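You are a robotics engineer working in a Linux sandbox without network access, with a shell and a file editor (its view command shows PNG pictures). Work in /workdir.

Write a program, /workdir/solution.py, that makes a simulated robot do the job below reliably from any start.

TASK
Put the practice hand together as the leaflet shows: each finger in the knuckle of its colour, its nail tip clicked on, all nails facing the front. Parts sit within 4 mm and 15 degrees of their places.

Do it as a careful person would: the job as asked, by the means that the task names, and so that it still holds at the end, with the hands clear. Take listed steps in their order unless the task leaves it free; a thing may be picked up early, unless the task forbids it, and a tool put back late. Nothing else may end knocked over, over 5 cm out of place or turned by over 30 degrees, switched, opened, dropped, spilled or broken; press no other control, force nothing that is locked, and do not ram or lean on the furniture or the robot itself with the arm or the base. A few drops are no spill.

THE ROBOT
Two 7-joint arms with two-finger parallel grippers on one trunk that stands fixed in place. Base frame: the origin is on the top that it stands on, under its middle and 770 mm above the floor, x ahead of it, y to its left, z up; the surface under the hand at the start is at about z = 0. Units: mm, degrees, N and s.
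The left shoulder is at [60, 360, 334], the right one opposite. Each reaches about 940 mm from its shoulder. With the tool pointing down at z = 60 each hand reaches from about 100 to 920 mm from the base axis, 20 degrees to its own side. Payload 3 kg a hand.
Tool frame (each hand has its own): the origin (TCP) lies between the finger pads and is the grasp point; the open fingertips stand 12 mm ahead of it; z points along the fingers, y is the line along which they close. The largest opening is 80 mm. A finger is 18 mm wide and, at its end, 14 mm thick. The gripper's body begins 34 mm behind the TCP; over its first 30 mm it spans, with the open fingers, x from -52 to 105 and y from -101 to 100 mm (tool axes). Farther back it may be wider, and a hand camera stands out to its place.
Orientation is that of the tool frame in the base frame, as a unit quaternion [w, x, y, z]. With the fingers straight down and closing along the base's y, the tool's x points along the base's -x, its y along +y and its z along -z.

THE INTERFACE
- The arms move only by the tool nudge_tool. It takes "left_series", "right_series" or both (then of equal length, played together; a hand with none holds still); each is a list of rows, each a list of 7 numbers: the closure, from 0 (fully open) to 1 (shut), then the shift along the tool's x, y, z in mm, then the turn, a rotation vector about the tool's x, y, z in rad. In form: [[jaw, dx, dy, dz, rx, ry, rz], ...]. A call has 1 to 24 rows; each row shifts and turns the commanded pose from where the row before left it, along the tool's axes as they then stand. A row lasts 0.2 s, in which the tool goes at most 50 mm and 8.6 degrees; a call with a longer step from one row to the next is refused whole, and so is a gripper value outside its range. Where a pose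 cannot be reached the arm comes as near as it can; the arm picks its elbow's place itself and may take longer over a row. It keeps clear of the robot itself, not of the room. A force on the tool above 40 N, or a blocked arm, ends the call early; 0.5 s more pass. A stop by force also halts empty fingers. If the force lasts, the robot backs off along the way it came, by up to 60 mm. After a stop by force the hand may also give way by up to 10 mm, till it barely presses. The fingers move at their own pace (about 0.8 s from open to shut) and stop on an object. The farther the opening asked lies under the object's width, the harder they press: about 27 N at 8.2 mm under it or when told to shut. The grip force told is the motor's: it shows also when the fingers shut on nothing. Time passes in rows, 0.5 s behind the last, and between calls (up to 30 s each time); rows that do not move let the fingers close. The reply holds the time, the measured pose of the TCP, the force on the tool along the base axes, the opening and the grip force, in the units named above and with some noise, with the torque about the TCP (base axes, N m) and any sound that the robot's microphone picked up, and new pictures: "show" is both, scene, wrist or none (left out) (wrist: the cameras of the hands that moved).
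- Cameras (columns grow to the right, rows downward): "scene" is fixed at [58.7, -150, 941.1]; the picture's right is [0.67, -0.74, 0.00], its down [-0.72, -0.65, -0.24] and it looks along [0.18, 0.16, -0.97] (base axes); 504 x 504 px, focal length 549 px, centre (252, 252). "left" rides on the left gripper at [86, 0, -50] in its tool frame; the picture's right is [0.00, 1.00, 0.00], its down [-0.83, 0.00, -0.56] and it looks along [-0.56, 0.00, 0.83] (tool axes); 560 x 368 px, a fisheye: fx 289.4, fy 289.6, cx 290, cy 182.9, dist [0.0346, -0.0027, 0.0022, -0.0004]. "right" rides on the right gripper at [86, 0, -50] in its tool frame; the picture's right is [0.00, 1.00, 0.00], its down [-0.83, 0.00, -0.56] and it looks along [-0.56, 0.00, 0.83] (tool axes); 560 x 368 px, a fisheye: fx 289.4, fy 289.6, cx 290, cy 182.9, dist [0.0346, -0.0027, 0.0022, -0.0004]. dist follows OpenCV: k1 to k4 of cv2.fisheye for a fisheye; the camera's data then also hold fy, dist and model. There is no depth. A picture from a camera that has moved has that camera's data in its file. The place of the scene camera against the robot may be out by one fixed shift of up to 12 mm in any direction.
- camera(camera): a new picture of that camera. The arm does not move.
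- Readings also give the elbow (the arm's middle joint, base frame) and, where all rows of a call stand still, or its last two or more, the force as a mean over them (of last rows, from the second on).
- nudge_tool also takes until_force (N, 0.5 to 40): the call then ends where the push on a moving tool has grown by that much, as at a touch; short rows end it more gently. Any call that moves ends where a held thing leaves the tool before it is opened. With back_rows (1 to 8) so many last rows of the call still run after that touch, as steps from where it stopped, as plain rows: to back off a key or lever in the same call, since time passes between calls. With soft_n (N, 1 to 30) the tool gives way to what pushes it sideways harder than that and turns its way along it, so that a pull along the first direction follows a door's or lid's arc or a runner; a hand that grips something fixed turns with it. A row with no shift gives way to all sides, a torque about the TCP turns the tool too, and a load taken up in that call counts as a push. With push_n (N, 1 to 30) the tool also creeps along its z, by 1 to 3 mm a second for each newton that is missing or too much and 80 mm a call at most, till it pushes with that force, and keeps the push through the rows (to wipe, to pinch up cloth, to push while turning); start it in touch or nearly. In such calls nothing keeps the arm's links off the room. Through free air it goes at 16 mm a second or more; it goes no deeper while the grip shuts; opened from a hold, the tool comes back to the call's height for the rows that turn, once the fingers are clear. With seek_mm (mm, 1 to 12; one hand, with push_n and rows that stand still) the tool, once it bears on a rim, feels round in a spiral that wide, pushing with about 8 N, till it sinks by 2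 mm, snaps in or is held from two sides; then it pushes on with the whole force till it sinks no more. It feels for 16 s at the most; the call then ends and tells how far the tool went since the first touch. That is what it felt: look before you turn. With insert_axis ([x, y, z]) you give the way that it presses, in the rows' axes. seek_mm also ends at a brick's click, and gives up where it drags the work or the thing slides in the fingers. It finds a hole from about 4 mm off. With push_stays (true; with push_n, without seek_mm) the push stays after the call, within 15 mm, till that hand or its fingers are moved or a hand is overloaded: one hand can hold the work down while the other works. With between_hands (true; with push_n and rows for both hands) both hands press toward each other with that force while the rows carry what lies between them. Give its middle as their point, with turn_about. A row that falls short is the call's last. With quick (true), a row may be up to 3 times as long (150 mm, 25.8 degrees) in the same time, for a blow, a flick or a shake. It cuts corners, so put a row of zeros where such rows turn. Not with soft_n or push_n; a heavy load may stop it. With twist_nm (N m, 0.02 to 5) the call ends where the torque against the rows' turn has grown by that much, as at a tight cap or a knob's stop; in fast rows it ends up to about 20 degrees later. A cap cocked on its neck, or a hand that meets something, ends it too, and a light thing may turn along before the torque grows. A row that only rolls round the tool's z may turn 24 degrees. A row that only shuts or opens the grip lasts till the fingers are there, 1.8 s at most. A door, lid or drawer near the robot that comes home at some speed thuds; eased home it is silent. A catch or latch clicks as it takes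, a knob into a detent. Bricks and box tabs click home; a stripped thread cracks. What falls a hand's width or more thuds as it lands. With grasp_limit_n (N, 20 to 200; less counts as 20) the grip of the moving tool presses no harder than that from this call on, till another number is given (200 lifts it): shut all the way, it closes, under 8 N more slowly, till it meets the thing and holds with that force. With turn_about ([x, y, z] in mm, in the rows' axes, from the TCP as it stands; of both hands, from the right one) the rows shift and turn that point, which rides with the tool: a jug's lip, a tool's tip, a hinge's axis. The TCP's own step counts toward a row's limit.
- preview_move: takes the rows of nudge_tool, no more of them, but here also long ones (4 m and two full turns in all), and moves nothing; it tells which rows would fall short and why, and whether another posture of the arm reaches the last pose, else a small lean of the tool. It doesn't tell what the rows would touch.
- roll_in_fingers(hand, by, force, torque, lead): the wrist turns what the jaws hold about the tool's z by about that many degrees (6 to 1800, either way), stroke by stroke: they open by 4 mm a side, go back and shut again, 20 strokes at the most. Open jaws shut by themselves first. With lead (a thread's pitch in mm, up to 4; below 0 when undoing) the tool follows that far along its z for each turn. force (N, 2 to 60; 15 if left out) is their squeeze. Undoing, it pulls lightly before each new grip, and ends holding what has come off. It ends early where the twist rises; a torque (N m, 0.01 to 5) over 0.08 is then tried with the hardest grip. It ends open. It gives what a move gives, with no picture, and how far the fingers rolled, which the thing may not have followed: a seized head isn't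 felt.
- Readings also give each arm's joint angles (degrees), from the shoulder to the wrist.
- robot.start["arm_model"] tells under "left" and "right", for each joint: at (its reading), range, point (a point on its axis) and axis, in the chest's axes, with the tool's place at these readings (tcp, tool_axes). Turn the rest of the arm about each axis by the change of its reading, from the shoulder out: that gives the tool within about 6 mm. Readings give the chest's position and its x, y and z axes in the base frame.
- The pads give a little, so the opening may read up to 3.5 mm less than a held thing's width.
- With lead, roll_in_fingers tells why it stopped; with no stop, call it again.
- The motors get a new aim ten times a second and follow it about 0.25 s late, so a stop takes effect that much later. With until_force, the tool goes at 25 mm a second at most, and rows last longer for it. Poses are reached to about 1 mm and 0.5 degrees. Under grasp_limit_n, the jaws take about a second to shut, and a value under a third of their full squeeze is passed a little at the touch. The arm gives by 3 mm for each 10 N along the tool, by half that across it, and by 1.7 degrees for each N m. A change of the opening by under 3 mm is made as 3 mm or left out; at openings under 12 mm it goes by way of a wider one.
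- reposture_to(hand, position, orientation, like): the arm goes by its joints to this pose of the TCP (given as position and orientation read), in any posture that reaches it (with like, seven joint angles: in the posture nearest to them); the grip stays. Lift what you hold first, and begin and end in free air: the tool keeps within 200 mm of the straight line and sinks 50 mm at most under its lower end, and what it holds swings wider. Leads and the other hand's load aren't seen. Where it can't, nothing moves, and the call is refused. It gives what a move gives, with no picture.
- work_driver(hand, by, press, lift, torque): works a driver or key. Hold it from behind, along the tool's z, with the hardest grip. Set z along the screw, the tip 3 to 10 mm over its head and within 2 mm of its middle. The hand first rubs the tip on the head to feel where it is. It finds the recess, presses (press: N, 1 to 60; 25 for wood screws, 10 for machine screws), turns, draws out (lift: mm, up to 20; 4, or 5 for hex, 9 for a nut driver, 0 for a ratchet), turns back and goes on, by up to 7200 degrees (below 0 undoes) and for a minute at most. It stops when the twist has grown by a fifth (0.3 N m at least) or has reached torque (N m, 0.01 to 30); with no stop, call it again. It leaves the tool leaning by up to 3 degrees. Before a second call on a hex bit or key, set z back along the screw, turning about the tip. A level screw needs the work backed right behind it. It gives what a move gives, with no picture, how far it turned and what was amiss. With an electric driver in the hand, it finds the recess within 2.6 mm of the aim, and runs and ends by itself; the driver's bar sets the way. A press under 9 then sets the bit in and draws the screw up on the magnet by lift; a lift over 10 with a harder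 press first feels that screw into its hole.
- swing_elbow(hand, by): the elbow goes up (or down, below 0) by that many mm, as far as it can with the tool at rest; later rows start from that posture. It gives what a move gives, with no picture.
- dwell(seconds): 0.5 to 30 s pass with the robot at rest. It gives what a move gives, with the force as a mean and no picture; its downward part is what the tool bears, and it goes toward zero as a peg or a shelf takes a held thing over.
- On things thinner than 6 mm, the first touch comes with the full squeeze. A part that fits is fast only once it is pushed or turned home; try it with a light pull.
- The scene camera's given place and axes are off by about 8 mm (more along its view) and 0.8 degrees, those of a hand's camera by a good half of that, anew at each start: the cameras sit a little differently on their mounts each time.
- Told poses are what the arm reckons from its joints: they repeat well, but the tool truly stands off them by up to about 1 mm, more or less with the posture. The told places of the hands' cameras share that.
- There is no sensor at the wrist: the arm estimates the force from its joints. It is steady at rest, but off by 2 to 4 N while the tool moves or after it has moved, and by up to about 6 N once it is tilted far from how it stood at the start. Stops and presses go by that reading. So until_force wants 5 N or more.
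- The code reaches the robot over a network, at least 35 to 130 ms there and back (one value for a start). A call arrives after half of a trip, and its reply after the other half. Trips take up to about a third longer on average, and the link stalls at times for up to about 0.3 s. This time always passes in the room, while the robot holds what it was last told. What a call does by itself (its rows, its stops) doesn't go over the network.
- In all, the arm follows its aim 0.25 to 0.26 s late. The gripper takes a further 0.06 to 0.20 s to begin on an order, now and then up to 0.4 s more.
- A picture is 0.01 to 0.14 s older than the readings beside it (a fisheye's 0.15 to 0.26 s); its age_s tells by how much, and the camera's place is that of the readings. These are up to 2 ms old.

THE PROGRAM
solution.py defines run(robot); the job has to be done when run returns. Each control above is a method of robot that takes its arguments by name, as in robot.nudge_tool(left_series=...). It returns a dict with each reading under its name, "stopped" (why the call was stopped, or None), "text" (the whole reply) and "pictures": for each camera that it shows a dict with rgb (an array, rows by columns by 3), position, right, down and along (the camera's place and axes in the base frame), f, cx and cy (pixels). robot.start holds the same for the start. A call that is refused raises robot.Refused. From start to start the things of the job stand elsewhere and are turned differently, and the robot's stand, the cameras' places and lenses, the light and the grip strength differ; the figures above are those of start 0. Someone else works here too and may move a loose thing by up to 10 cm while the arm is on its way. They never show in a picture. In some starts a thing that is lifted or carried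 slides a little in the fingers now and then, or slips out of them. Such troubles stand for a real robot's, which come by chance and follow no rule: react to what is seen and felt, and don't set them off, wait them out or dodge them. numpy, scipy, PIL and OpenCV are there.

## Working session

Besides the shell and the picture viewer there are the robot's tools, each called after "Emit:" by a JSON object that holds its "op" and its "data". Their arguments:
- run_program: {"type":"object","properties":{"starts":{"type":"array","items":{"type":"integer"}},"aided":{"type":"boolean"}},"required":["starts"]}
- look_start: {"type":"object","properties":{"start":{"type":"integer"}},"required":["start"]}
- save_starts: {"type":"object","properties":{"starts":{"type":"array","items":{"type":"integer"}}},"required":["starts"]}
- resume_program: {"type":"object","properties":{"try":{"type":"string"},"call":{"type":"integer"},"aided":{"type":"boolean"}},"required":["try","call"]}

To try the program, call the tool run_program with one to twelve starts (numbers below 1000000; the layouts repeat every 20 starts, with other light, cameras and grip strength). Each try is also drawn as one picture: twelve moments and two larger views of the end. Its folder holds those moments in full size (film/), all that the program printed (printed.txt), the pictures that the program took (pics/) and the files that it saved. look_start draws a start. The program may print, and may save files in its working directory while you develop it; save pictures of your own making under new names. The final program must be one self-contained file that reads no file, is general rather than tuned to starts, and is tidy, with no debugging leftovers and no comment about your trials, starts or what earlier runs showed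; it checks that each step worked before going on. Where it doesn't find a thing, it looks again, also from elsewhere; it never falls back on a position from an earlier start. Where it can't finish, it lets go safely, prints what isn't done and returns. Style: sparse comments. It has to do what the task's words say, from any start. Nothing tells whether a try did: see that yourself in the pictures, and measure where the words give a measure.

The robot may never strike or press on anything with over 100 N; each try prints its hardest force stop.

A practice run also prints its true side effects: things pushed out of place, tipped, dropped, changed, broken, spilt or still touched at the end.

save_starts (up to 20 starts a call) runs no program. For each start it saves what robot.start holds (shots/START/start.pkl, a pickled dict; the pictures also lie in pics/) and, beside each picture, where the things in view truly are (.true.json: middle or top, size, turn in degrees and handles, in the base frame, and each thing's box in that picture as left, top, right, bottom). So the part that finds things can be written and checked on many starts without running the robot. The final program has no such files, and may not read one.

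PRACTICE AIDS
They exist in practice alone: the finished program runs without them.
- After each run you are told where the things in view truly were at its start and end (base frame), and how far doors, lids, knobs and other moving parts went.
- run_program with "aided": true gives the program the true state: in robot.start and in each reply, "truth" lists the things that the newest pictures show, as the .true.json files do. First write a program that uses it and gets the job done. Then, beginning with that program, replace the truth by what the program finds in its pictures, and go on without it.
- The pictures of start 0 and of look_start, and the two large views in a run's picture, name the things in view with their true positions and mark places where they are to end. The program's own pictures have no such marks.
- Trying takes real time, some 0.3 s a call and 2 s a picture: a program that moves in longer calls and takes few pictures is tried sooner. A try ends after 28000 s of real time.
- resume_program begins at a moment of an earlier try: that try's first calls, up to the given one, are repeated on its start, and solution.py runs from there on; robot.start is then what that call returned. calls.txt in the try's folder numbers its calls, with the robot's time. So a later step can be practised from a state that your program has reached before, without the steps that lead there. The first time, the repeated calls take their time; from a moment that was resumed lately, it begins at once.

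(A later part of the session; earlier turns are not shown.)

```bash
cd /workdir; cut -c1-200 runs/047_start124/log.txt | head -120; ls runs/047_start124 | head -80
```

```text
c2 t487 r218   !nudge_tool ['right hand out of reach, approached as far as the arm can: row 5 (row 5: the arm is stretched; short by 23.0 mm and 0.0 degrees)']
c2 t487 r220 fetch little finger left 4.96 False
c2 t487 r220   swing [ 50.  32. -10.  51.  -0. 100.  14.] [-10. -30. -20.  28.   0.  -8. -22.]
c3 t490 r221   swung [-1.  0.  2. -1. -1.  1.  1.]
c3 t490 r221   swing [ 40.   2. -30.  78.  -0.  93.  -8.] [ -9. -30. -22.  28.   1.  -8. -23.]
c4 t492 r222   swung [-4. -0.  4.  0. -0.  0.  0.]
c4 t492 r222   swing [ 30. -28. -50. 106.   0.  85. -30.] [ -6. -30. -24.  28.   0.  -8. -22.]
c5 t494 r223   swung [-0.  0.  0. -0.  0.  0. -0.]
c5 t494 r223   swing [ 16. -37. -17. 129.  15.  75. -49.] [-10.  -2.  29.  18.  19. -12. -21.]
c6 t496 r224   swung [-0. -0.  0.  0.  0. -0.  0.]
c6 t496 r224   swing [  6. -39.  12. 147.  34.  63. -70.] [-10.  -2.  29.  18.  19. -11. -21.]
c7 t498 r225   swung [ 2.  0. -1.  0. -1. -1.  1.]
c7 t498 r225   swing [ -4. -41.  41. 164.  53.  52. -91.] [-12.  -2.  30.  18.  20. -11. -22.]
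c8 t499 r225   swung [ 2.  1. -2.  0. -1. -1.  1.]
c11 t501 r228 shares little finger 0.82 0.80
c14 t511 r234 fit#0 little finger 0.67 [  2.02  -0.41  -0.09  -1.1   -1.71 -37.49]
c15 t512 r235   step [-0.16 -0.29 31.7   0.18 -0.29  0.23] [-0.   -0.19]
c16 t513 r235   step [ 0.48 -0.16 25.71  0.09 -0.21  0.24] [ 0.58 -0.12]
c18 t518 r237 grip 40.00 [ 0.4  -0.58 -0.12] [-0.2 -1.  -1. ]
c20 t521 r245 set down little finger [440.25 212.27  16.22]
c20 t521 r245   swing [  34.  -45.    3.  156.   16.   63. -127.] [ 38.  -4. -39.  -8. -37.  11. -36.]
c21 t528 r250   !reposture_to stopped (left hand): the held thing left the tool; the commanded pose is now the measured one ['heard: thud']
c21 t528 r250 trouble#1 the little finger slipped out @ assemble:1682 stop:2088 step:1711 relocate:1887 set_down:1915 put_down:1927 take_over:1185 travel:1119 <genexpr>:1119 swing:963 read:900
c23 t531 r252   !nudge_tool ['heard: thud']
c24 t532 r252   swing [ 21. -37. -14. 132.  16.  75. -67.] [  9.   9. -36. -26. -16.  10.  37.]
c25 t534 r253   swung [-0.  0.  0. -0.  0.  0.  0.]
c25 t534 r253   swing [ 30. -28. -50. 106.   0.  85. -30.] [  9.   9. -36. -25. -16.  10.  37.]
c26 t536 r254   swung [ 2. -1. -1.  0. -1. -0.  1.]
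c26 t536 r255   swing [  50.   -4.  -26.  103.   -2.   65. -100.] [ 19.  24.  25.  -3.  -1. -19. -71.]
c27 t539 r256   swung [-1.  0.  1. -0. -0.  0.  0.]
c27 t539 r256   swing [  69.   20.   -1.   99.   -3.   46. -170.] [ 20.  24.  24.  -3.  -1. -20. -71.]
c28 t542 r257   swung [-2. -0.  2.  0. -1. -0.  1.]
c30 t543 r260   swing [ 68.  18.   2. 100.   2.  54. -91.] [ 1. -2.  0.  1.  6.  8. 78.]
c31 t546 r261   swung [-1. -0.  1.  0. -0. -0.  0.]
c31 t546 r261   swing [ 68.  17.   2. 101.   9.  61. -13.] [ 2. -2. -1.  0.  6.  8. 78.]
c32 t548 r262   swung [ 0.  0. -1. -0.  0. -0. -0.]
c32 t548 r262   swing [ 69.  15.   2. 101.  15.  69.  65.] [ 0. -2.  1.  1.  6.  8. 78.]
c33 t551 r263   swung [ 1. -0. -1. -0.  0.  0. -0.]
c35 t552 r266   swing [ 50.  -6. -25. 104.   7.  77.  17.] [-20. -22. -25.   2.  -7.   8. -47.]
c36 t554 r267   swung [-0. -0.  0. -0.  0. -0.  0.]
c36 t554 r267   swing [ 30. -28. -50. 106.   0.  85. -30.] [-20. -22. -26.   2.  -7.   8. -47.]
c37 t557 r268   swung [ 1. -1. -1.  0. -1. -0.  1.]
c37 t557 r268   swing [ 41. -22. -25. 123.  -8.  75. -45.] [ 11.   5.  25.  17.  -8. -11. -15.]
c38 t558 r269   swung [ 2. -0. -2. -0. -1.  0.  1.]
c38 t558 r269   swing [ 51. -17.   0. 140. -15.  64. -61.] [  9.   5.  27.  17.  -7. -11. -16.]
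c39 t560 r269   swung [-1.  0.  1. -0.  0.  0.  0.]
c41 t561 r272   swing [ 53. -18.   0. 140.  -1.  66.  -5.] [ 3. -0. -1. -0. 14.  2. 55.]
c42 t563 r273   swung [-4.  0.  3. -0.  1.  0. -1.]
c42 t563 r273   swing [ 56. -18.  -0. 140.  13.  67.  50.] [ 7. -0. -4. -0. 13.  1. 56.]
c43 t565 r274   swung [-0.  0.  0. -0.  0.  0. -0.]
c45 t566 r276   swing [ 63.  -0.  -1. 120.  -1.  62. -28.] [  6.  17.  -1. -19. -14.  -5. -78.]
c46 t569 r278   swung [-2.  0.  2. -0.  0.  0. -0.]
c46 t569 r278   swing [  69.   17.   -3.  101.  -15.   57. -106.] [  8.  17.  -3. -19. -15.  -5. -78.]
c47 t571 r279   swung [-5.  0.  5. -0. -2.  0.  1.]
c52 t576 r286 bases ['nail tip board', 'finger block', 'practice hand']
c52 t576 r287 either way [np.float32(22954.035), np.float32(-10201.822)]
c52 t576 r287 bases met 0.75
c52 t576 r289   swing [ 51.  -7. -28. 104.  -2.  82. -25.] [-21. -21. -22.   2.   2.   3.  -5.]
c53 t582 r292   swung [-5.  0.  5.  0.  1. -0. -1.]
c53 t582 r292   swing [ 30. -28. -50. 106.   0.  85. -30.] [-16. -21. -27.   2.   1.   3.  -4.]
c54 t585 r292   swung [ 2. -1. -1. -0. -1.  0.  1.]
c54 t585 r292   swing [ 41. -24. -25. 131.  -6.  57. -90.] [  9.   5.  26.  25.  -5. -28. -61.]
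c55 t588 r294   swung [-1.  0.  1. -0.  0.  0. -0.]
c55 t588 r294   swing [  50.  -19.    0.  157.  -11.   29. -151.] [ 10.   5.  25.  25.  -5. -28. -61.]
c56 t590 r295   swung [ 0.  0. -0.  0. -1. -0.  0.]
c58 t591 r296   swing [ 50. -14.  -1. 148.   0.  44. -56.] [-1.  6. -1. -9. 12. 16. 95.]
c59 t594 r298   swung [-2. -0.  2.  0.  1. -0. -0.]
c59 t594 r298   swing [ 48.  -8.  -2. 139.  12.  60.  39.] [ 1.  6. -3. -9. 11. 16. 95.]
c60 t597 r299   swung [-2. -0.  1.  0.  0.  0. -0.]
c62 t598 r300   swing [ 59.  16.  -0. 113.   8.  64.  24.] [ 12.  24.   0. -26.  -5.   4. -15.]
c63 t599 r301   swung [-2. -0.  2.  0. -1. -0.  0.]
c63 t599 r301   swing [70. 40.  0. 86.  3. 68.  9.] [ 14.  24.  -1. -26.  -4.   4. -15.]
c64 t601 r302   swung [-1.  0.  2. -0. -1.  0.  1.]
c67 t603 r305   swing [ 65.  32.   3. 105.  19.  43.  84.] [ -3.  -2.   1.  23.  18. -36.  73.]
c68 t606 r306   swung [ 0.  0. -0.  0.  0. -0.  0.]
c71 t608 r308   swing [ 48.  -3. -24. 104.   9.  69.  29.] [-18. -25. -26.   1.  -9.  16. -59.]
c72 t610 r308   swung [-5. -0.  4.  0.  0. -0. -0.]
c72 t610 r308   swing [ 30. -28. -50. 106.   0.  85. -30.] [-13. -25. -31.   1.  -9.  16. -59.]
c73 t613 r310   swung [ 2. -1. -1.  0. -1.  0.  1.]
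c73 t613 r310   swing [ 42. -17. -22. 122. -10.  67. -53.] [ 10.  12.  29.  16.  -9. -18. -25.]
c74 t615 r310   swung [ 0.  0.  0. -0. -0.  0. -0.]
c74 t615 r310   swing [ 52.  -6.   7. 138. -19.  49. -78.] [ 10.  11.  29.  16.  -9. -18. -25.]
c75 t617 r311   swung [ 0. -0. -1.  0.  0. -0. -0.]
c80 t623 r316   swing [ 61.  12.   1. 122.  -6.  47. -52.] [ 14.  11.  -5.  -4. -12. -18. -72.]
c81 t625 r317   swung [-2. -0.  2.  0. -0. -0.  0.]
c81 t625 r317   swing [  75.   23.   -4.  118.  -17.   29. -125.] [ 16.  11.  -7.  -5. -11. -18. -72.]
c82 t628 r317   swung [-3.  0.  3. -0. -2.  1.  1.]
c85 t630 r319   swing [ 69.  25.   1. 104.  -7.  53. -59.] [ -1.  10.  -1. -12.   9.  15.  67.]
c86 t632 r320   swung [-2.  0.  2.  0. -1.  0.  1.]
c86 t632 r320   swing [69. 35.  0. 92.  2. 68.  8.] [  1.  10.  -2. -12.  10.  15.  66.]
c87 t634 r321   swung [ 0.  0. -0. -0.  0.  0. -0.]
c89 t635 r322 shares practice hand 0.79
c89 t635 r322 shares finger block 0.95
c89 t635 r322 shares nail tip board 0.92
c89 t635 r325 calibrated 0.81 [array([-0.96,  2.34, -4.47, -0.2 ,  0.13, -0.24]), array([ 0.85, -0.68, -2.6 ,  0.09, -0.26,  0.28])]
c89 t635 r325 shares middle finger 0.72 0.81
c89 t635 r325 shares ring finger 0.76 0.65
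c89 t635 r325 shares index finger 0.68 0.78
c89 t635 r330 confirm thumb finger 0.00 [392. 303.  11.]
c89 t635 r330 confirm middle nail tip 0.78 [ 253. -284.   23.]
c89 t635 r330 confirm ring nail tip 0.70 [ 285. -197.   32.]
c89 t635 r330 confirm index nail tip 0.70 [ 299. -251.   32.]
c89 t635 r330 confirm little nail tip 0.78 [ 313. -304.   32.]
c89 t635 r330 confirm thumb nail tip 0.67 [ 229. -239.   32.]
c89 t635 r330 parts 6 2 1
c90 t646 r334   swing [ 69.  51.  -2.  73. -16.  59. -74.] [  0.  21.  -3. -15. -18. -19. -82.]
c91 t649 r334   swung [ 0.  0. -0.  0.  0. -0. -0.]
c94 t651 r337   swing [ 62.  53.   4.  59.  -8.  76. -23.] [ -6.  11.   5. -11.   7.   6.  54.]
c95 t653 r338   swung [-0. -0.  1.  0. -0. -0.  0.]
c95 t653 r338   swing [56. 64. 10. 47. -1. 81. 32.] [ -5.  11.   4. -12.   7.   6.  54.]
c96 t655 r339   swung [ 1.  0. -2. -0.  1. -0. -0.]
c98 t656 r343 confirm thumb finger 0.69 [391. 303.  11.]
c98 t656 r343 parts 1 1 0
c98 t656 r344 parts 0 1 0
c106 t679 r359   swing [59. 40. 13. 80.  2. 61.  1.] [-10.  -3.  11.  12. -13.  -5. -94.]
c107 t682 r360   swung [-1.  0.  1.  0. -1. -0.  1.]
c107 t682 r360   swing [ 48.  37.  24.  92. -11.  56. -92.] [ -9.  -3.  10.  12. -12.  -5. -94.]
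c108 t685 r361   swung [-2.  1.  3. -0. -2.  0.  1.]
c108 t685 r361   swing [  38.   33.   35.  104.  -24.   50. -186.] [ -8.  -4.   8.  12. -11.  -5. -95.]
c109 t688 r362   swung [-2.  1.  2. -0. -2.  0.  1.]
calls.txt
data.pkl
film
film.png
log.txt
pics
printed.txt
s000_fit.jpg
s003_fit.jpg
s004_load.jpg
s005_fit.jpg
s006_load.jpg
s007_load.jpg
s008_base.jpg
s009_load.jpg
s010_base.jpg
s011_load.jpg
s012_base.jpg
s013_seated.jpg
solution.py
```

```bash
cd /workdir; cat src/h_job.py
```

```text
# The job.

TOUCH = 6
FINGER_PUSHES, TIP_PUSHES = [(TOUCH, 5), (12, 7), (14, 7)], [(18, 5), (26, 9)]
PECKS = [(0, 0, 0), (0, 0, 0), (0, 0, 9), (0, 0, -9), (1, 0, 0), (-1, 0, 0), (0, 1, 0), (0, -1, 0),
         (0, 0, 18), (0, 0, -18)]


def jaw_frame(hold):
    """A frame on a held part: at the TCP's height, with y across the jaws and z along the part."""
    across = unit(hold.R[1] * (1, 1, 0))
    return Pose(hold.inv.p * Z, np.c_[np.cross(across, Z), across, Z])


def settled(hold):
    """How a part comes to lie when the jaws shut on it: midway between them, and flat on both."""
    frame, along = jaw_frame(hold), unit(hold.R[:, 2] * (1, 0, 1))
    return Pose(hold(frame.p) * (1, 0, 1), np.c_[np.cross(Y, along), Y, along]) @ frame.inv


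class Job(Surveyor):
    def work(self):
        for arm in self.arms:
            arm.line(Pose(arm.aim.p + (-40, 0, max(0, 380 - arm.aim.p[2])), arm.aim.R))
        self.assemble()
        self.finish()

    def assemble(self):
        for _ in range(120):
            try:
                if not self.surveyed:
                    self.retreat()
                    self.survey()
                if not self.step():
                    return
            except Trouble as trouble:
                print(trouble)
                dbg('trouble', self)
                self.surveyed = False
                self.setbacks += 1
            if self.setbacks > 14:
                return

    def step(self):
        """Does the next thing to do; tells whether there was one."""
        stuck = self.setbacks % 4 == 3
        for arm in self.arms:
            if arm.load:
                go_on = self.insert if arm.hold.R[2, 2] < -0.9 else self.hand_over
                self.set_down(arm) if stuck else go_on(arm)
                return True
        due = [f for f in self.fingers if not f.seated] or [t for t in self.tips if not t.seated]
        if not due:
            return self.inspect()
        due = sorted((part for part in due if part.pose), key=lambda part: part.is_tip and not part.standing)
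        by_the_hand = [part for part in due if not part.standing and self.hand.gap(part, 60) < 60]
        for part in sorted(due, key=lambda part: part not in by_the_hand):
            pick = self.plan(part)
            if pick:
                if not (stuck and self.relocate(part)):
                    self.fetch(part, pick)
                return True
            if part in by_the_hand and (self.relocate(part) or self.shove(part)):
                return True
        if any(map(self.relocate, due)) or any(map(self.shove, due)):
            return True
        raise Trouble("no part that is due can be found and reached")

    def fetch(self, part, pick, snug=True):
        arm, (high, hover, _) = pick.route.arm, pick.route.poses
        dbg('fetch', part.name, arm.side, pick.cost, part.standing)
        self.take_over(pick.route)
        arm.jaws(pick.grasp.opening)
        planned, views = part.pose, [arm.look()]
        if not is_there(part, views, self.things(part)):
            raise Trouble(f"the {part.name} is not where it was")
        arm.go(hover, until_force=15)
        views.append(arm.look())
        met = self.fit_resting(part, views)
        dbg('fit', part, views, met, planned.step_to(part.pose) * (1, 1, 1, 57, 57, 57))
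        if met < self.enough(0.5):
            raise Trouble(f"the {part.name} is not as it was")
        tool = (part.pose if part.standing else spun_like(part.pose, planned)) @ pick.grasp.pose
        change = (planned @ pick.grasp.pose).inv @ tool
        if norm(change.p) < 4 and change.angle < 20:
            self.grip(arm, part, tool, snug)
            arm.load = part
            arm.go(shift(z=20) @ tool if part.standing else backed(tool, HOVER), 8, settle=0)
        arm.go(high)
        if arm.load and snug:
            self.fit_load(arm, arm.look())
        return bool(arm.load)

    def grip(self, arm, part, tool, snug=True):
        arm.go(arm.line_up(tool, (HOVER - 5, HOVER - 10)), 3, until_force=TOUCH + 2)
        arm.jaws(0)
        dbg('grip', arm.opening - 2 * part.radius, arm.pose.step_to(tool)[:3], arm._force)
        if arm.opening < 2 * part.radius - 4 or snug and arm.opening > 2 * part.radius + 2:
            raise Trouble(f"the {part.name} is not well between the jaws")
        arm.hold = settled(arm.pose.inv @ part.pose) if snug else arm.pose.inv @ part.pose

    def fit_load(self, arm, view, play=1.4):
        """Finds how the part lies in the jaws. Mostly it can only have slid along its axis and spun about it."""
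        part, known, others = arm.load, arm.hold, self.things()
        frame, sights = jaw_frame(known), [Sight(view, others, part.name)]

        def fit(spread, slides, leans, spins):
            guesses = [{part: view.pose @ known @ frame @ turn(Y, lean) @ shift(z=slide) @ turn(Z, spin) @ frame.inv}
                       for slide in slides for lean in leans for spin in spins]
            refine_best(guesses, {part: spread}, [view], others, (6, 3, 2),
                        lambda: colour_fit(part, sights) - 0.04 * (abs(spin_to(part.pose, view.pose @ known)) > 8))
            if not part.is_tip:
                pegs = part.portion(2, 4).at(spun_like(part.pose, view.pose @ known))
                part.pose = read_turn(pegs, [view], [*others, part.portion(0, 2)], range(-42, 43, 14), 0.15)
            return refine({part: spread}, [view], others, (2, 1.5)), colour_fit(part, sights), view.pose.inv @ part.pose

        spins = {0, 15, -15} if part.is_tip else {0}
        met, colours, hold = fit(leeway((play / 4, 0.3, 3), (0.3, play / 2, 10), frame), (0, -4), (0,), spins)
        if met < 0.55:
            if part.is_tip:
                spins.add(nail_spin(part.at(view.pose @ spun_like(hold, known)), sights))
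            loose = fit(leeway((2, 0.3, 3), (0.3, 5, 10), frame), (4, 0, -4, -8, -12), (0, 12, -12, 26, -26), spins)
            dbg('loose', met, colours, *loose[:2])
            if sum(loose[:2]) > met + colours + 0.08:
                met, _, hold = loose
        if abs(spin_to(hold, known)) < 8:
            hold = hold @ turn(Z, spin_to(hold, known) / 2)
        part.pose = view.pose @ hold
        dbg('load', part, [view], met, (known @ frame).step_to(hold @ frame) * (1, 1, 1, 57, 57, 57))
        if met < 0.25:
            raise Trouble(f"the {part.name} is not seen in the {arm.side} hand")
        arm.hold = hold

    def hand_over(self, giver):
        part, taker = giver.load, self.other(giver)
        plan = self.plan_handover(giver, part, giver.hold)
        if not plan:
            return self.set_down(giver)
        dbg('handover', part.name, plan.cost, plan.giving.poses[-1].p, plan.taking.poses[-1].p)
        self.take_over(plan.giving)
        giver.go(plan.giving.poses[-1])
        self.travel(plan.taking)
        taker.jaws(plan.grasp.opening)
        views = [taker.look()]
        taker.go(plan.taking.poses[1])
        views.append(taker.look())
        part.pose = giver.pose @ giver.hold
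        for view in views:
            view.carried.append(giver.gripper())
        met = self.fit_part(part, leeway(2, (1.5, 1.5, 15)), views)
        dbg('fit', part, views, met, (giver.pose @ giver.hold).step_to(part.pose) * (1, 1, 1, 57, 57, 57))
        if met < 0.3:
            raise Trouble(f"the {part.name} is not seen in the {giver.side} hand")
        giver.hold = spun_like(giver.hold, giver.pose.inv @ part.pose)
        tool = part.pose @ plan.grasp.pose
        if (plan.taking.poses[-1].inv @ tool).angle > 10:
            return taker.go(plan.taking.poses[0])
        self.grip(taker, part, tool)
        giver.load, taker.load = None, part
        giver.jaws(2 * part.radius + JAW_ROOM)
        giver.go(plan.giving.poses[0])
        self.fit_load(taker, taker.look(), play=5)

    def insert(self, arm):
        part, first = arm.load, arm.hold
        grasp = Grasp(0, arm.hold.inv, 2 * part.radius + JAW_ROOM)
        route = self.place_route(arm, part, grasp)
        if not route:
            return self.set_down(arm)
        self.take_over(route)
        views = []
        for height in (20, 7):
            seat = self.sight_seat(arm, views, self.enough(0.53))
            arm.go(seat @ shift(z=part.travel + height) @ arm.hold.inv, 2 * height, until_force=15)
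        for x, y, spin in PECKS:
            if self.push_in(arm, self.sight_seat(arm, views, self.enough(0.44)) @ shift(x, y) @ turn(Z, spin)):
                return self.let_go(arm, grasp.opening)
            if tilt(first, arm.hold) > 10:
                break
            views = []
        else:
            if not self.setbacks:
                raise Trouble(f"the {part.name} does not go in")
        arm.go(backed(arm.aim, HOVER), 12)
        self.set_down(arm)

    def sight_seat(self, arm, views, least):
        """Looks at the held part and at what receives it; tells the pose of the seat."""
        views.append(arm.look())
        self.fit_load(arm, views[-1])
        met, seat = self.fit_seat(arm.load, views[-3:])
        if met < least or met < 0.7 and not is_there(self.hand, views, self.things(self.hand)):
            raise Trouble(f"the place of the {arm.load.name} is not where it was")
        return seat

    def push_in(self, arm, seat):
        """Lowers the held part to its seat; if it does not go home, lifts it off again."""
        def short():
            return seat.inv((arm.pose @ arm.hold).p)[2]

        part, hold, up = arm.load, arm.hold, arm.hold.R[:, 2]
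        foot = hold((0, 0, 0 if part.is_tip else -ROOT_PEG))
        aim = arm.line_up(seat @ hold.inv, [part.travel + height for height in (5, 3, 1.2)], foot, up)
        for force, depth in TIP_PUSHES if part.is_tip else FINGER_PUSHES:
            arm.line(backed(aim, -depth, up), 1.2, until_force=force)
            firm = force > TOUCH
            if firm and not part.is_tip and short() > part.travel - 3:
                arm.seek(-up)
                aim = backed(arm.aim, -short(), up)
            home = "snap" in arm.text if part.is_tip else bool(arm.stopped) and short() < 3
            if firm and not home:
                self.fit_load(arm, arm.look())
            dbg('down', short(), arm.pose.step_to(seat @ hold.inv) * (1, 1, 1, 57, 57, 57), arm._force, home, tilt(hold, arm.hold))
            if home or tilt(hold, arm.hold) > 6 or firm and short() > part.travel - 2:
                break
        home = home or -3 < short() < 1 and tilt(hold, arm.hold) < 6
        height = up @ aim.inv(arm.pose.p)
        arm.go(backed(aim, height if home else height + part.travel + 6 - short(), up), 4)
        return home

    def let_go(self, arm, opening):
        """Leaves the held part in its seat, and checks that it stays there."""
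        part = arm.load
        arm.jaws(opening)
        arm.load, part.seated, self.setbacks = None, True, 0
        self.follow_hand()
        arm.go(backed(arm.aim, HOVER), 12)
        view = arm.look()
        dbg('seated', part, [view])
        if not is_there(part, [view], self.things(part)):
            raise Trouble(f"the {part.name} is not seen in its place")
        self.rise(arm)

    def relocate(self, part):
        """Moves a part that cannot be taken as it lies into the open."""
        for pick in itertools.islice(self.picks(part, moving_grasps(part)), 8):
            if next(self.clearings(pick.route.arm, part, pick.grasp), None):
                if self.fetch(part, pick, snug=False):
                    self.set_down(pick.route.arm)
                return True
        return False

    def shove(self, part):
        """Pushes a lying part that cannot be gripped out of its tight spot."""
        route = not part.standing and self.plan_shove(part)
        if route:
            _, hover, start, end, above = route.poses
            dbg('shove', part.name, route.arm.side, start.p, end.p, start.R[:, 2])
            self.take_over(route)
            route.arm.jaws(0)
            route.arm.go(hover, until_force=15)
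            for pose in (start, end, above):
                route.arm.go(pose, 4, until_force=TOUCH + 2)
            route.arm.jaws(32)
            part.pose = shift(*end.p - start.p) @ part.pose
            self.find_again(route.arm, part)
        return bool(route)

    def find_again(self, arm, part):
        self.setbacks += 1
        self.rise(arm)
        self.locate_parts([part], self.look_at([part.centre], 190))

    def set_down(self, arm):
        """Puts the held part where it can be taken up anew, and finds it there."""
        part = arm.load
        self.put_down(arm, lambda pose: self.plan(part.at(pose)))
        self.find_again(arm, part)

    def put_down(self, arm, is_handy=lambda pose: True):
        """Puts the held part on the table, in the open."""
        part, grasp = arm.load, Grasp(0, arm.hold.inv, min(80, arm.opening + JAW_ROOM))
        routes = list(itertools.islice(self.clearings(arm, part, grasp), 8))
        if not routes:
            raise Trouble(f"there is no room to put the {part.name} down")
        route = next((route for route in routes if is_handy(route.poses[-1] @ arm.hold)), routes[0])
        dbg('set down', part.name, route.poses[-1].p)
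        high, hover, tool = route.poses
        self.take_over(route)
        arm.go(hover, until_force=15)
        arm.line(backed(tool, -1), 3, until_force=TOUCH)
        arm.jaws(grasp.opening)
        arm.load, part.pose = None, arm.pose @ arm.hold
        arm.go(hover, 8, settle=0)
        arm.go(high)

    def inspect(self):
        """Checks all seats once more; tells whether work is left."""
        routes = self.viewpoints(self.hand.pose((0, 0, 160)), 220, across=self.hand.pose.R[:, 0])
        self.locate_parts(self.parts, self.tour(routes))
        return not all(part.seated for part in self.parts)

    def retreat(self):
        for arm in sorted(self.arms, key=lambda arm: bool(arm.load)):
            if not arm.load:
                arm.jaws(max(32, min(80, arm.opening + JAW_ROOM * (arm.jaw == 1))))
            if np.abs(arm.q - REST).max() > 0.2 and arm.aim.p[2] < 350:
                arm.line(backed(arm.aim, HOVER), 12)

    def finish(self):
        try:
            self.retreat()
            for arm in self.arms:
                if arm.load:
                    self.put_down(arm)
        except Trouble as trouble:
            print(trouble)
        self.park_both()
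        left = [part.name for part in self.parts if not part.seated]
        print("not in place: " + ", ".join(left) if left else "the practice hand is complete")


def run(robot):
    Job(robot).work()
```

View /workdir/runs/047_start124/s003_fit.jpg

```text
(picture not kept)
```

```bash
cd /workdir; sed -n 295,325p runs/047_start124/calls.txt | cut -c1-260; cat src/f_plan.py
```

```text
295 482.5 s reposture_to
296 483.3 s nudge_tool
297 483.4 s camera
298 484.9 s nudge_tool
299 486.6 s nudge_tool
300 490.4 s reposture_to
301 492.2 s reposture_to
302 494.5 s reposture_to
303 496.2 s reposture_to
304 497.8 s reposture_to
305 499.4 s reposture_to
306 500.6 s nudge_tool
307 501.4 s nudge_tool
308 501.4 s camera
309 509.9 s nudge_tool
310 510.7 s nudge_tool
311 510.8 s camera
312 512.2 s nudge_tool
313 513.2 s nudge_tool
314 515.8 s nudge_tool
315 517.5 s nudge_tool
316 519.1 s nudge_tool
317 520.9 s nudge_tool
318 528.5 s reposture_to
319 529.8 s nudge_tool
320 531.2 s nudge_tool
321 532.2 s nudge_tool
322 534.0 s reposture_to
323 535.8 s reposture_to
324 539.4 s reposture_to
325 542.0 s reposture_to


# Planning: where to look from, how to take hold and where to hand over.

Grasp = namedtuple("Grasp", "cost pose opening")
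Pick = namedtuple("Pick", "cost route grasp")
Handover = namedtuple("Handover", "cost giving taking grasp")
HOVER, JAW_ROOM, STAGGER = 36.0, 12.0, 23.5
PUSH_LEANS = (0, 15, -15, 30, -30, 45, -45)


def axial_grasps(part, height):
    """Grasps that take a part from its top, closing about front to back. The camera should see a tip's nail."""
    def grasp(side, skew, lean):
        cost = ((skew - 24) / 30) ** 2 if part.is_tip else (skew / 40) ** 2
        cost += 0.04 * abs(fan) * (side * fan < 0) + abs(lean) / 10
        pose = shift(z=height) @ turn(Z, 90 + side * (90 - skew)) @ DOWN @ turn(Y, side * lean)
        return Grasp(cost, pose, 2 * part.radius + JAW_ROOM)

    fan = part.digit.fan
    leans = (0, 15 * np.sign(fan)) if abs(fan) > 20 else (0,)
    return sorted(itertools.starmap(grasp, itertools.product((-1, 1), (0, 18, -18, 36, -36), leans)),
                  key=lambda grasp: grasp.cost)


def from_above(part, height, opening, skew, lean, roll=0, aside=0):
    """A tool pose on a lying part; unskewed, it closes across the part with the camera toward its foot."""
    down = -part.pose.R[2]
    across = unit(np.cross(Z, down))
    pose = Pose(height * Z + aside * across, np.c_[np.cross(across, down), across, down])
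    pose = pose @ turn(Z, skew) @ turn(Y, lean) @ turn(X, roll)
    fingertips = pose(box((-9.5, 9.5), (-opening / 2 - 14.5, opening / 2 + 14.5), (11.5,)))
    lift = ((fingertips @ down).max() - (part.shape.corners @ down).max() + 2) / (pose.R[:, 2] @ down)
    return backed(pose, max(0, lift)) if lift < 9 else None


def cross_grasps(part):
    """Grasps on a lying part that leave its top free for the other gripper."""
    opening = 2 * part.radius + JAW_ROOM
    ways = [(0, -12, 0), (0, 0, 0.3), (0, -22, 0.3), (180, 12, 0.3), (180, 22, 0.5)]
    grasps = [Grasp(cost + abs(roll) / 15, from_above(part, part.top_hold - STAGGER - abs(lean) / 10, opening,
                                                      skew, lean, roll), opening)
              for skew, lean, cost in ways for roll in (0, 6, -6)]
    return [grasp for grasp in grasps if grasp.pose]


def moving_grasps(part):
    """Grasps that only serve to move a part: from any side, leaning, askew, or by the ends of a short one."""
    if part.standing:
        return [Grasp(abs(lean) / 30, shift(z=part.deep_hold) @ turn(Z, yaw) @ DOWN @ turn(Y, lean),
                      2 * part.radius + JAW_ROOM) for yaw in range(0, 360, 30) for lean in (0, 15, -15, 30, -30)]
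    ways = [(skew, part.length / 2 + off * (part.length / 2 + 3), 0, 2 * part.radius + JAW_ROOM + 0.5 * abs(skew),
             abs(skew) / 30 + abs(off)) for skew in (0, 15, -15, 30, -30) for off in (0, -0.6, 0.6, -1, 1)]
    ends, toward_nail = part.shape.corners[:, 2], 4 * part.pose.R[2, 0] * part.is_tip
    if np.ptp(ends) < 74:
        ways += [(90 + skew, part.shape.centre[2], aside, min(80, np.ptp(ends) + JAW_ROOM),
                  0.5 + abs(skew) / 20 + abs(aside - toward_nail) / 5) for skew in (0, 12, -12) for aside in (0, 4, -4)]
    grasps = [Grasp(cost + abs(lean) / 30, from_above(part, height, opening, skew + flip, lean, aside=aside), opening)
              for skew, height, aside, opening, cost in ways for flip in (0, 180) for lean in range(-32, 33, 8)]
    return sorted((grasp for grasp in grasps if grasp.pose), key=lambda grasp: grasp.cost)


def cheapest(options):
    return min(filter(None, options), key=lambda option: option[0], default=None)


class Planner(Room):
    def hidden(self, eye, points, things):
        """The share of the points that things hide from an eye."""
        rays, distance = unit(points - eye), np.linalg.norm(points - eye, axis=1)
        hits = [piece.hit(t.pose.inv(eye), rays @ t.pose.R) for t in things for piece in t.shape.pieces]
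        return np.mean(np.min(hits + [distance], axis=0) < distance - 2)

    def viewpoints(self, target, distance, arms=None, across=np.zeros(3)):
        """Routes on which free arms look at a target from two sides, if possible across a direction."""
        options = []
        for arm, yaw in itertools.product([arm for arm in arms or self.arms if not arm.load], range(0, 360, 30)):
            for farther, pitch in ((0, 15), (0, 0), (30, 15), (30, 0), (60, 0)):
                axes = turn(Z, yaw) @ DOWN @ turn(Y, pitch)
                pose = Pose(target - axes(arm.camera.pose((0, 0, distance + farther))), axes.R)
                if self.room_gap(arm.tools(pose), self.obstacles(), 30) >= 30:
                    route = self.route(arm, [pose])
                    if route:
                        hidden = self.hidden(pose(arm.camera.pose.p), target + SIDES[::9] * 8, self.things(*self.parts))
                        cost = route.cost + 2 * hidden + 3 * (pose.R[:, 0] @ across) ** 2 + farther / 20 + self.whim()
                        options.append((cost, yaw, route))
                        break
        chosen = []
        for _, yaw, route in sorted(options, key=lambda option: option[0]):
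            if len(chosen) < 2 and all(abs((yaw - other + 180) % 360 - 180) > 80 for other, _ in chosen):
                chosen.append((yaw, route))
        return sorted((route for _, route in chosen), key=lambda route: (route.arm.side, route.q[6]))

    def approach(self, arm, part, pose, grasp, hover):
        """A route down to a part at a pose, with the jaws opened round it."""
        def gap(poses):
            return self.room_gap([arm.gripper(p, grasp.opening) for p in poses], self.obstacles(part), 8)

        tool = pose @ grasp.pose
        low, below = backed(tool, hover), grasp.pose.inv(part.shape.corners)[:, 2].max()
        tightest = gap([tool, backed(tool, hover / 2), low])
        if tightest < 0.5 or not self.route(arm, [low, tool]):
            return None
        entries = [self.raised(low, below), self.raised(low, below, -tool.R[:, 2]), Pose(low.p + 50 * Z, low.R),
                   backed(low, 40)]
        for cost, high in zip((0, 0, 0.6, 1), entries):
            route = gap(between(low, high)) > min(7, tightest) and self.route(arm, [high, low, tool])
            if route:
                return route._replace(cost=route.cost + cost + (8 - tightest) / 8 + self.whim())

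    def picks(self, part, grasps):
        """Yields the ways to pick up a part with these grasps, cheapest first."""
        found = []
        for grasp in sorted(grasps, key=lambda grasp: grasp.cost):
            while found and found[0].cost < grasp.cost + 1:
                yield found.pop(0)
            routes = [self.approach(arm, part, part.pose, grasp, HOVER) for arm in self.arms]
            found += [Pick(route.cost + grasp.cost, route, grasp) for route in routes if route]
            found.sort(key=lambda pick: pick.cost)
        yield from found

    def place_route(self, arm, part, grasp):
        seat = self.hand.pose @ part.seat
        route = self.approach(arm, part, seat, grasp, part.travel + 20)
        if route:
            mouth = seat(lathe([(1 + TOP_PEG * part.is_tip, 6)], 8))
            eye = (seat @ shift(z=part.travel + 5) @ grasp.pose)(arm.camera.pose.p)
            return route._replace(cost=route.cost + 3 * self.hidden(eye, mouth, self.things(part)))

    def plan(self, part):
        return self.plan_standing(part) if part.standing else self.plan_lying(part)

    def plan_standing(self, part):
        """The best pick after which the same arm can put a standing part in."""
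        best = None
        for pick in self.picks(part, axial_grasps(part, part.deep_hold)):
            place = (not best or pick.cost < best.cost) and self.place_route(pick.route.arm, part, pick.grasp)
            if place:
                best = cheapest([best, pick._replace(cost=pick.cost + place.cost)])
        return best

    def plan_lying(self, part):
        """The best pick of a lying part after which the other arm can take it over."""
        def first(arm):
            for pick in [pick for pick in picks if pick.route.arm is arm][:4]:
                handover = self.plan_handover(arm, part, pick.grasp.pose.inv)
                if handover:
                    return pick._replace(cost=pick.cost + handover.cost)

        picks = list(self.picks(part, cross_grasps(part)))
        return cheapest(map(first, self.arms))

    def plan_handover(self, giver, part, hold):
        """Where the other arm takes a part by its top out of the giver's grasp."""
        taker, holding = self.other(giver), giver.gripper(hold.inv, 2 * part.radius)
        grasps = []
        for grasp in axial_grasps(part, part.top_hold):
            gap = min(holding.gap(taker.gripper(backed(grasp.pose, d), grasp.opening), 3) for d in (0, 20))
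            place = gap > 0.8 and self.place_route(taker, part, grasp)
            if place:
                grasps.append(grasp._replace(cost=grasp.cost + place.cost + (3 - gap) / 3))
        grasps.sort(key=lambda grasp: grasp.cost)
        side, back = np.sign(giver.chain.shoulder[1]), -hold.inv.R[:, 2]
        giver_up = turn(Z, -90 - np.degrees(np.arctan2(back[1], back[0])))
        meetings = [(abs(slant - 45) / 40 + abs(heading) / 50 + abs(spin) / 50 + abs(x - 400) / 200 + z / 300 - 0.9,
                     shift(x, 0, z) @ turn(Z, 90 * (1 + side) + heading) @ turn(X, -slant) @ turn(Z, spin) @ giver_up)
                    for slant in (45, 25, 65) for heading in (0, 35, -35) for spin in (0, 35, -35)
                    for x in (330, 400, 470) for z in (270, 330)]
        best = None
        for cost, place in sorted(meetings, key=lambda meeting: meeting[0]):
            if not grasps or best and best.cost < cost + grasps[0].cost + 1:
                break
            tool = place @ hold.inv
            if self.room_gap([giver.gripper(tool, 40), part.at(place)], self.obstacles(part), 25) < 25:
                continue
            giving = self.route(giver, [backed(tool, 50), tool])
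            for grasp in grasps[:4] if giving else []:
                tool = place @ grasp.pose
                if self.room_gap([taker.gripper(tool, 40)], self.obstacles(part), 25) >= 25:
                    taking = self.route(taker, [backed(tool, 90), backed(tool, HOVER), tool], giving.last_q)
                    if taking and self.arm_gap(giver, giving.q, taking.last_q) > 0:
                        total = cost + grasp.cost + giving.cost + taking.cost + self.whim()
                        best = cheapest([best, Handover(total, giving, taking, grasp)])
        return best

    def clearings(self, arm, part, grasp):
        """Routes on which an arm can set a part down in the open: upright if held by its top, else lying."""
        def drop(pose):
            return max(0, part.at(pose).lowest - arm.gripper(pose @ grasp.pose, grasp.opening).lowest + 1)

        held = DOWN @ grasp.pose.inv
        level = Z if held.R[2, 2] > 0.8 else unit(held.R[:, 2] * (1, 1, 0))
        held = Pose(R=Rotation.align_vectors([level], [held.R[:, 2]])[0].as_matrix()) @ held
        pose = min((turn(level, roll) @ held for roll in sorted(range(-32, 33, 8), key=abs)), key=drop)
        pose = shift(*-pose(part.shape.centre)[:2], 0.5 + drop(pose) - part.at(pose).lowest) @ pose
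        grid = np.array([(x, y, 10) for x in range(260, 480, 30) for y in range(-330, 331, 30)], float)
        room = np.min([t.shape.tree.query(t.pose.inv(grid))[0] - 60 * (t in (self.hand, self.leaflet))
                       for t in self.things(part)], axis=0)
        for spot in grid[np.argsort(-np.minimum(room, 70) + np.abs(grid[:, 1]) / 50)[:12]]:
            for heading in self.random.permutation(range(0, 360, 45)):
                route = self.approach(arm, part, shift(*spot[:2]) @ turn(Z, heading) @ pose, grasp, HOVER)
                if route:
                    yield route

    def plan_shove(self, part):
        """A route on which shut jaws push a lying part to where it can be gripped, or else into more room."""
        axis, fallbacks = unit(part.pose.R[:, 2] * (1, 1, 0)), []
        edges = min(self.bases, key=part.gap).pose.R[:, :2].T
        ways = [*(turn(Z, side)(axis) for side in range(0, 360, 45)), *edges, *-edges]
        for way in sorted(ways, key=lambda way: 2 * abs(way @ axis * np.cross(way, axis)[2]) - way @ axis / 2 + self.whim()):
            for distance in (20, 40, 70, 100, 130):
                passed = [part.at(shift(*d * way[:2], 1.5) @ part.pose) for d in range(10, distance + 1, 10)]
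                route = self.room_gap(passed, self.obstacles(part), 1) > -1 and self.push_route(part, way, distance)
                if not route:
                    break
                end = part.at(shift(z=-self.clearance(passed[-1])) @ passed[-1].pose)
                if next(self.picks(end, moving_grasps(end)), None):
                    return route
                room = min(norm(end.centre - self.hand.pose.p), end.centre[0], 500 - end.centre[0])
                fallbacks.append((self.whim() - room / 20, route))
        return fallbacks and cheapest(fallbacks)[1]

    def push_route(self, part, way, distance):
        """A route that pushes a part some distance one way: low, or sideways from over the edge of a base."""
        corners, across = part.pose(part.shape.corners), np.cross(Z, way)
        heights = [self.floor(part.centre) + 2]
        if abs(way @ part.pose.R[:, 2]) < 0.8:
            heights += [z for z in (13.5, 15.5) if heights[0] < z < corners[:, 2].max() - 2]
        for height, yaw, lean, quarter in itertools.product(heights, (0, 30, -30), PUSH_LEANS, range(4)):
            axes = Pose(R=np.c_[way, across, Z]) @ turn(Z, 90 * quarter + yaw) @ DOWN @ turn(Y, lean)
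            fingertips = axes(box((-9.5, 9.5), (-14.5, 14.5), (-8.5, 11.5)))
            behind = (way * ((corners @ way).min() - (fingertips @ way).max() - 4)
                      + across * (across @ (part.centre - axes(11.5 * Z))) + Z * (height - fingertips[:, 2].min()))
            for aside in (0, 4, -4, 8, -8):
                start, end = (Pose(behind + aside * across + d * way, axes.R) for d in (0, distance + 4))
                grippers = [self.arms[0].gripper(p, 0) for p in (start, *between(start, end, 15), backed(end, HOVER))]
                if self.room_gap(grippers, self.obstacles(part), 1) > 0.5:
                    downs = [self.approach(arm, part, start, Grasp(0, Pose(), 0), HOVER) for arm in self.arms]
                    route = cheapest(self.route(down.arm, [*down.poses, end, backed(end, HOVER)])
                                     for down in downs if down)
                    if route:
                        return route
                    break
```

View /workdir/runs/047_start124/s000_fit.jpg

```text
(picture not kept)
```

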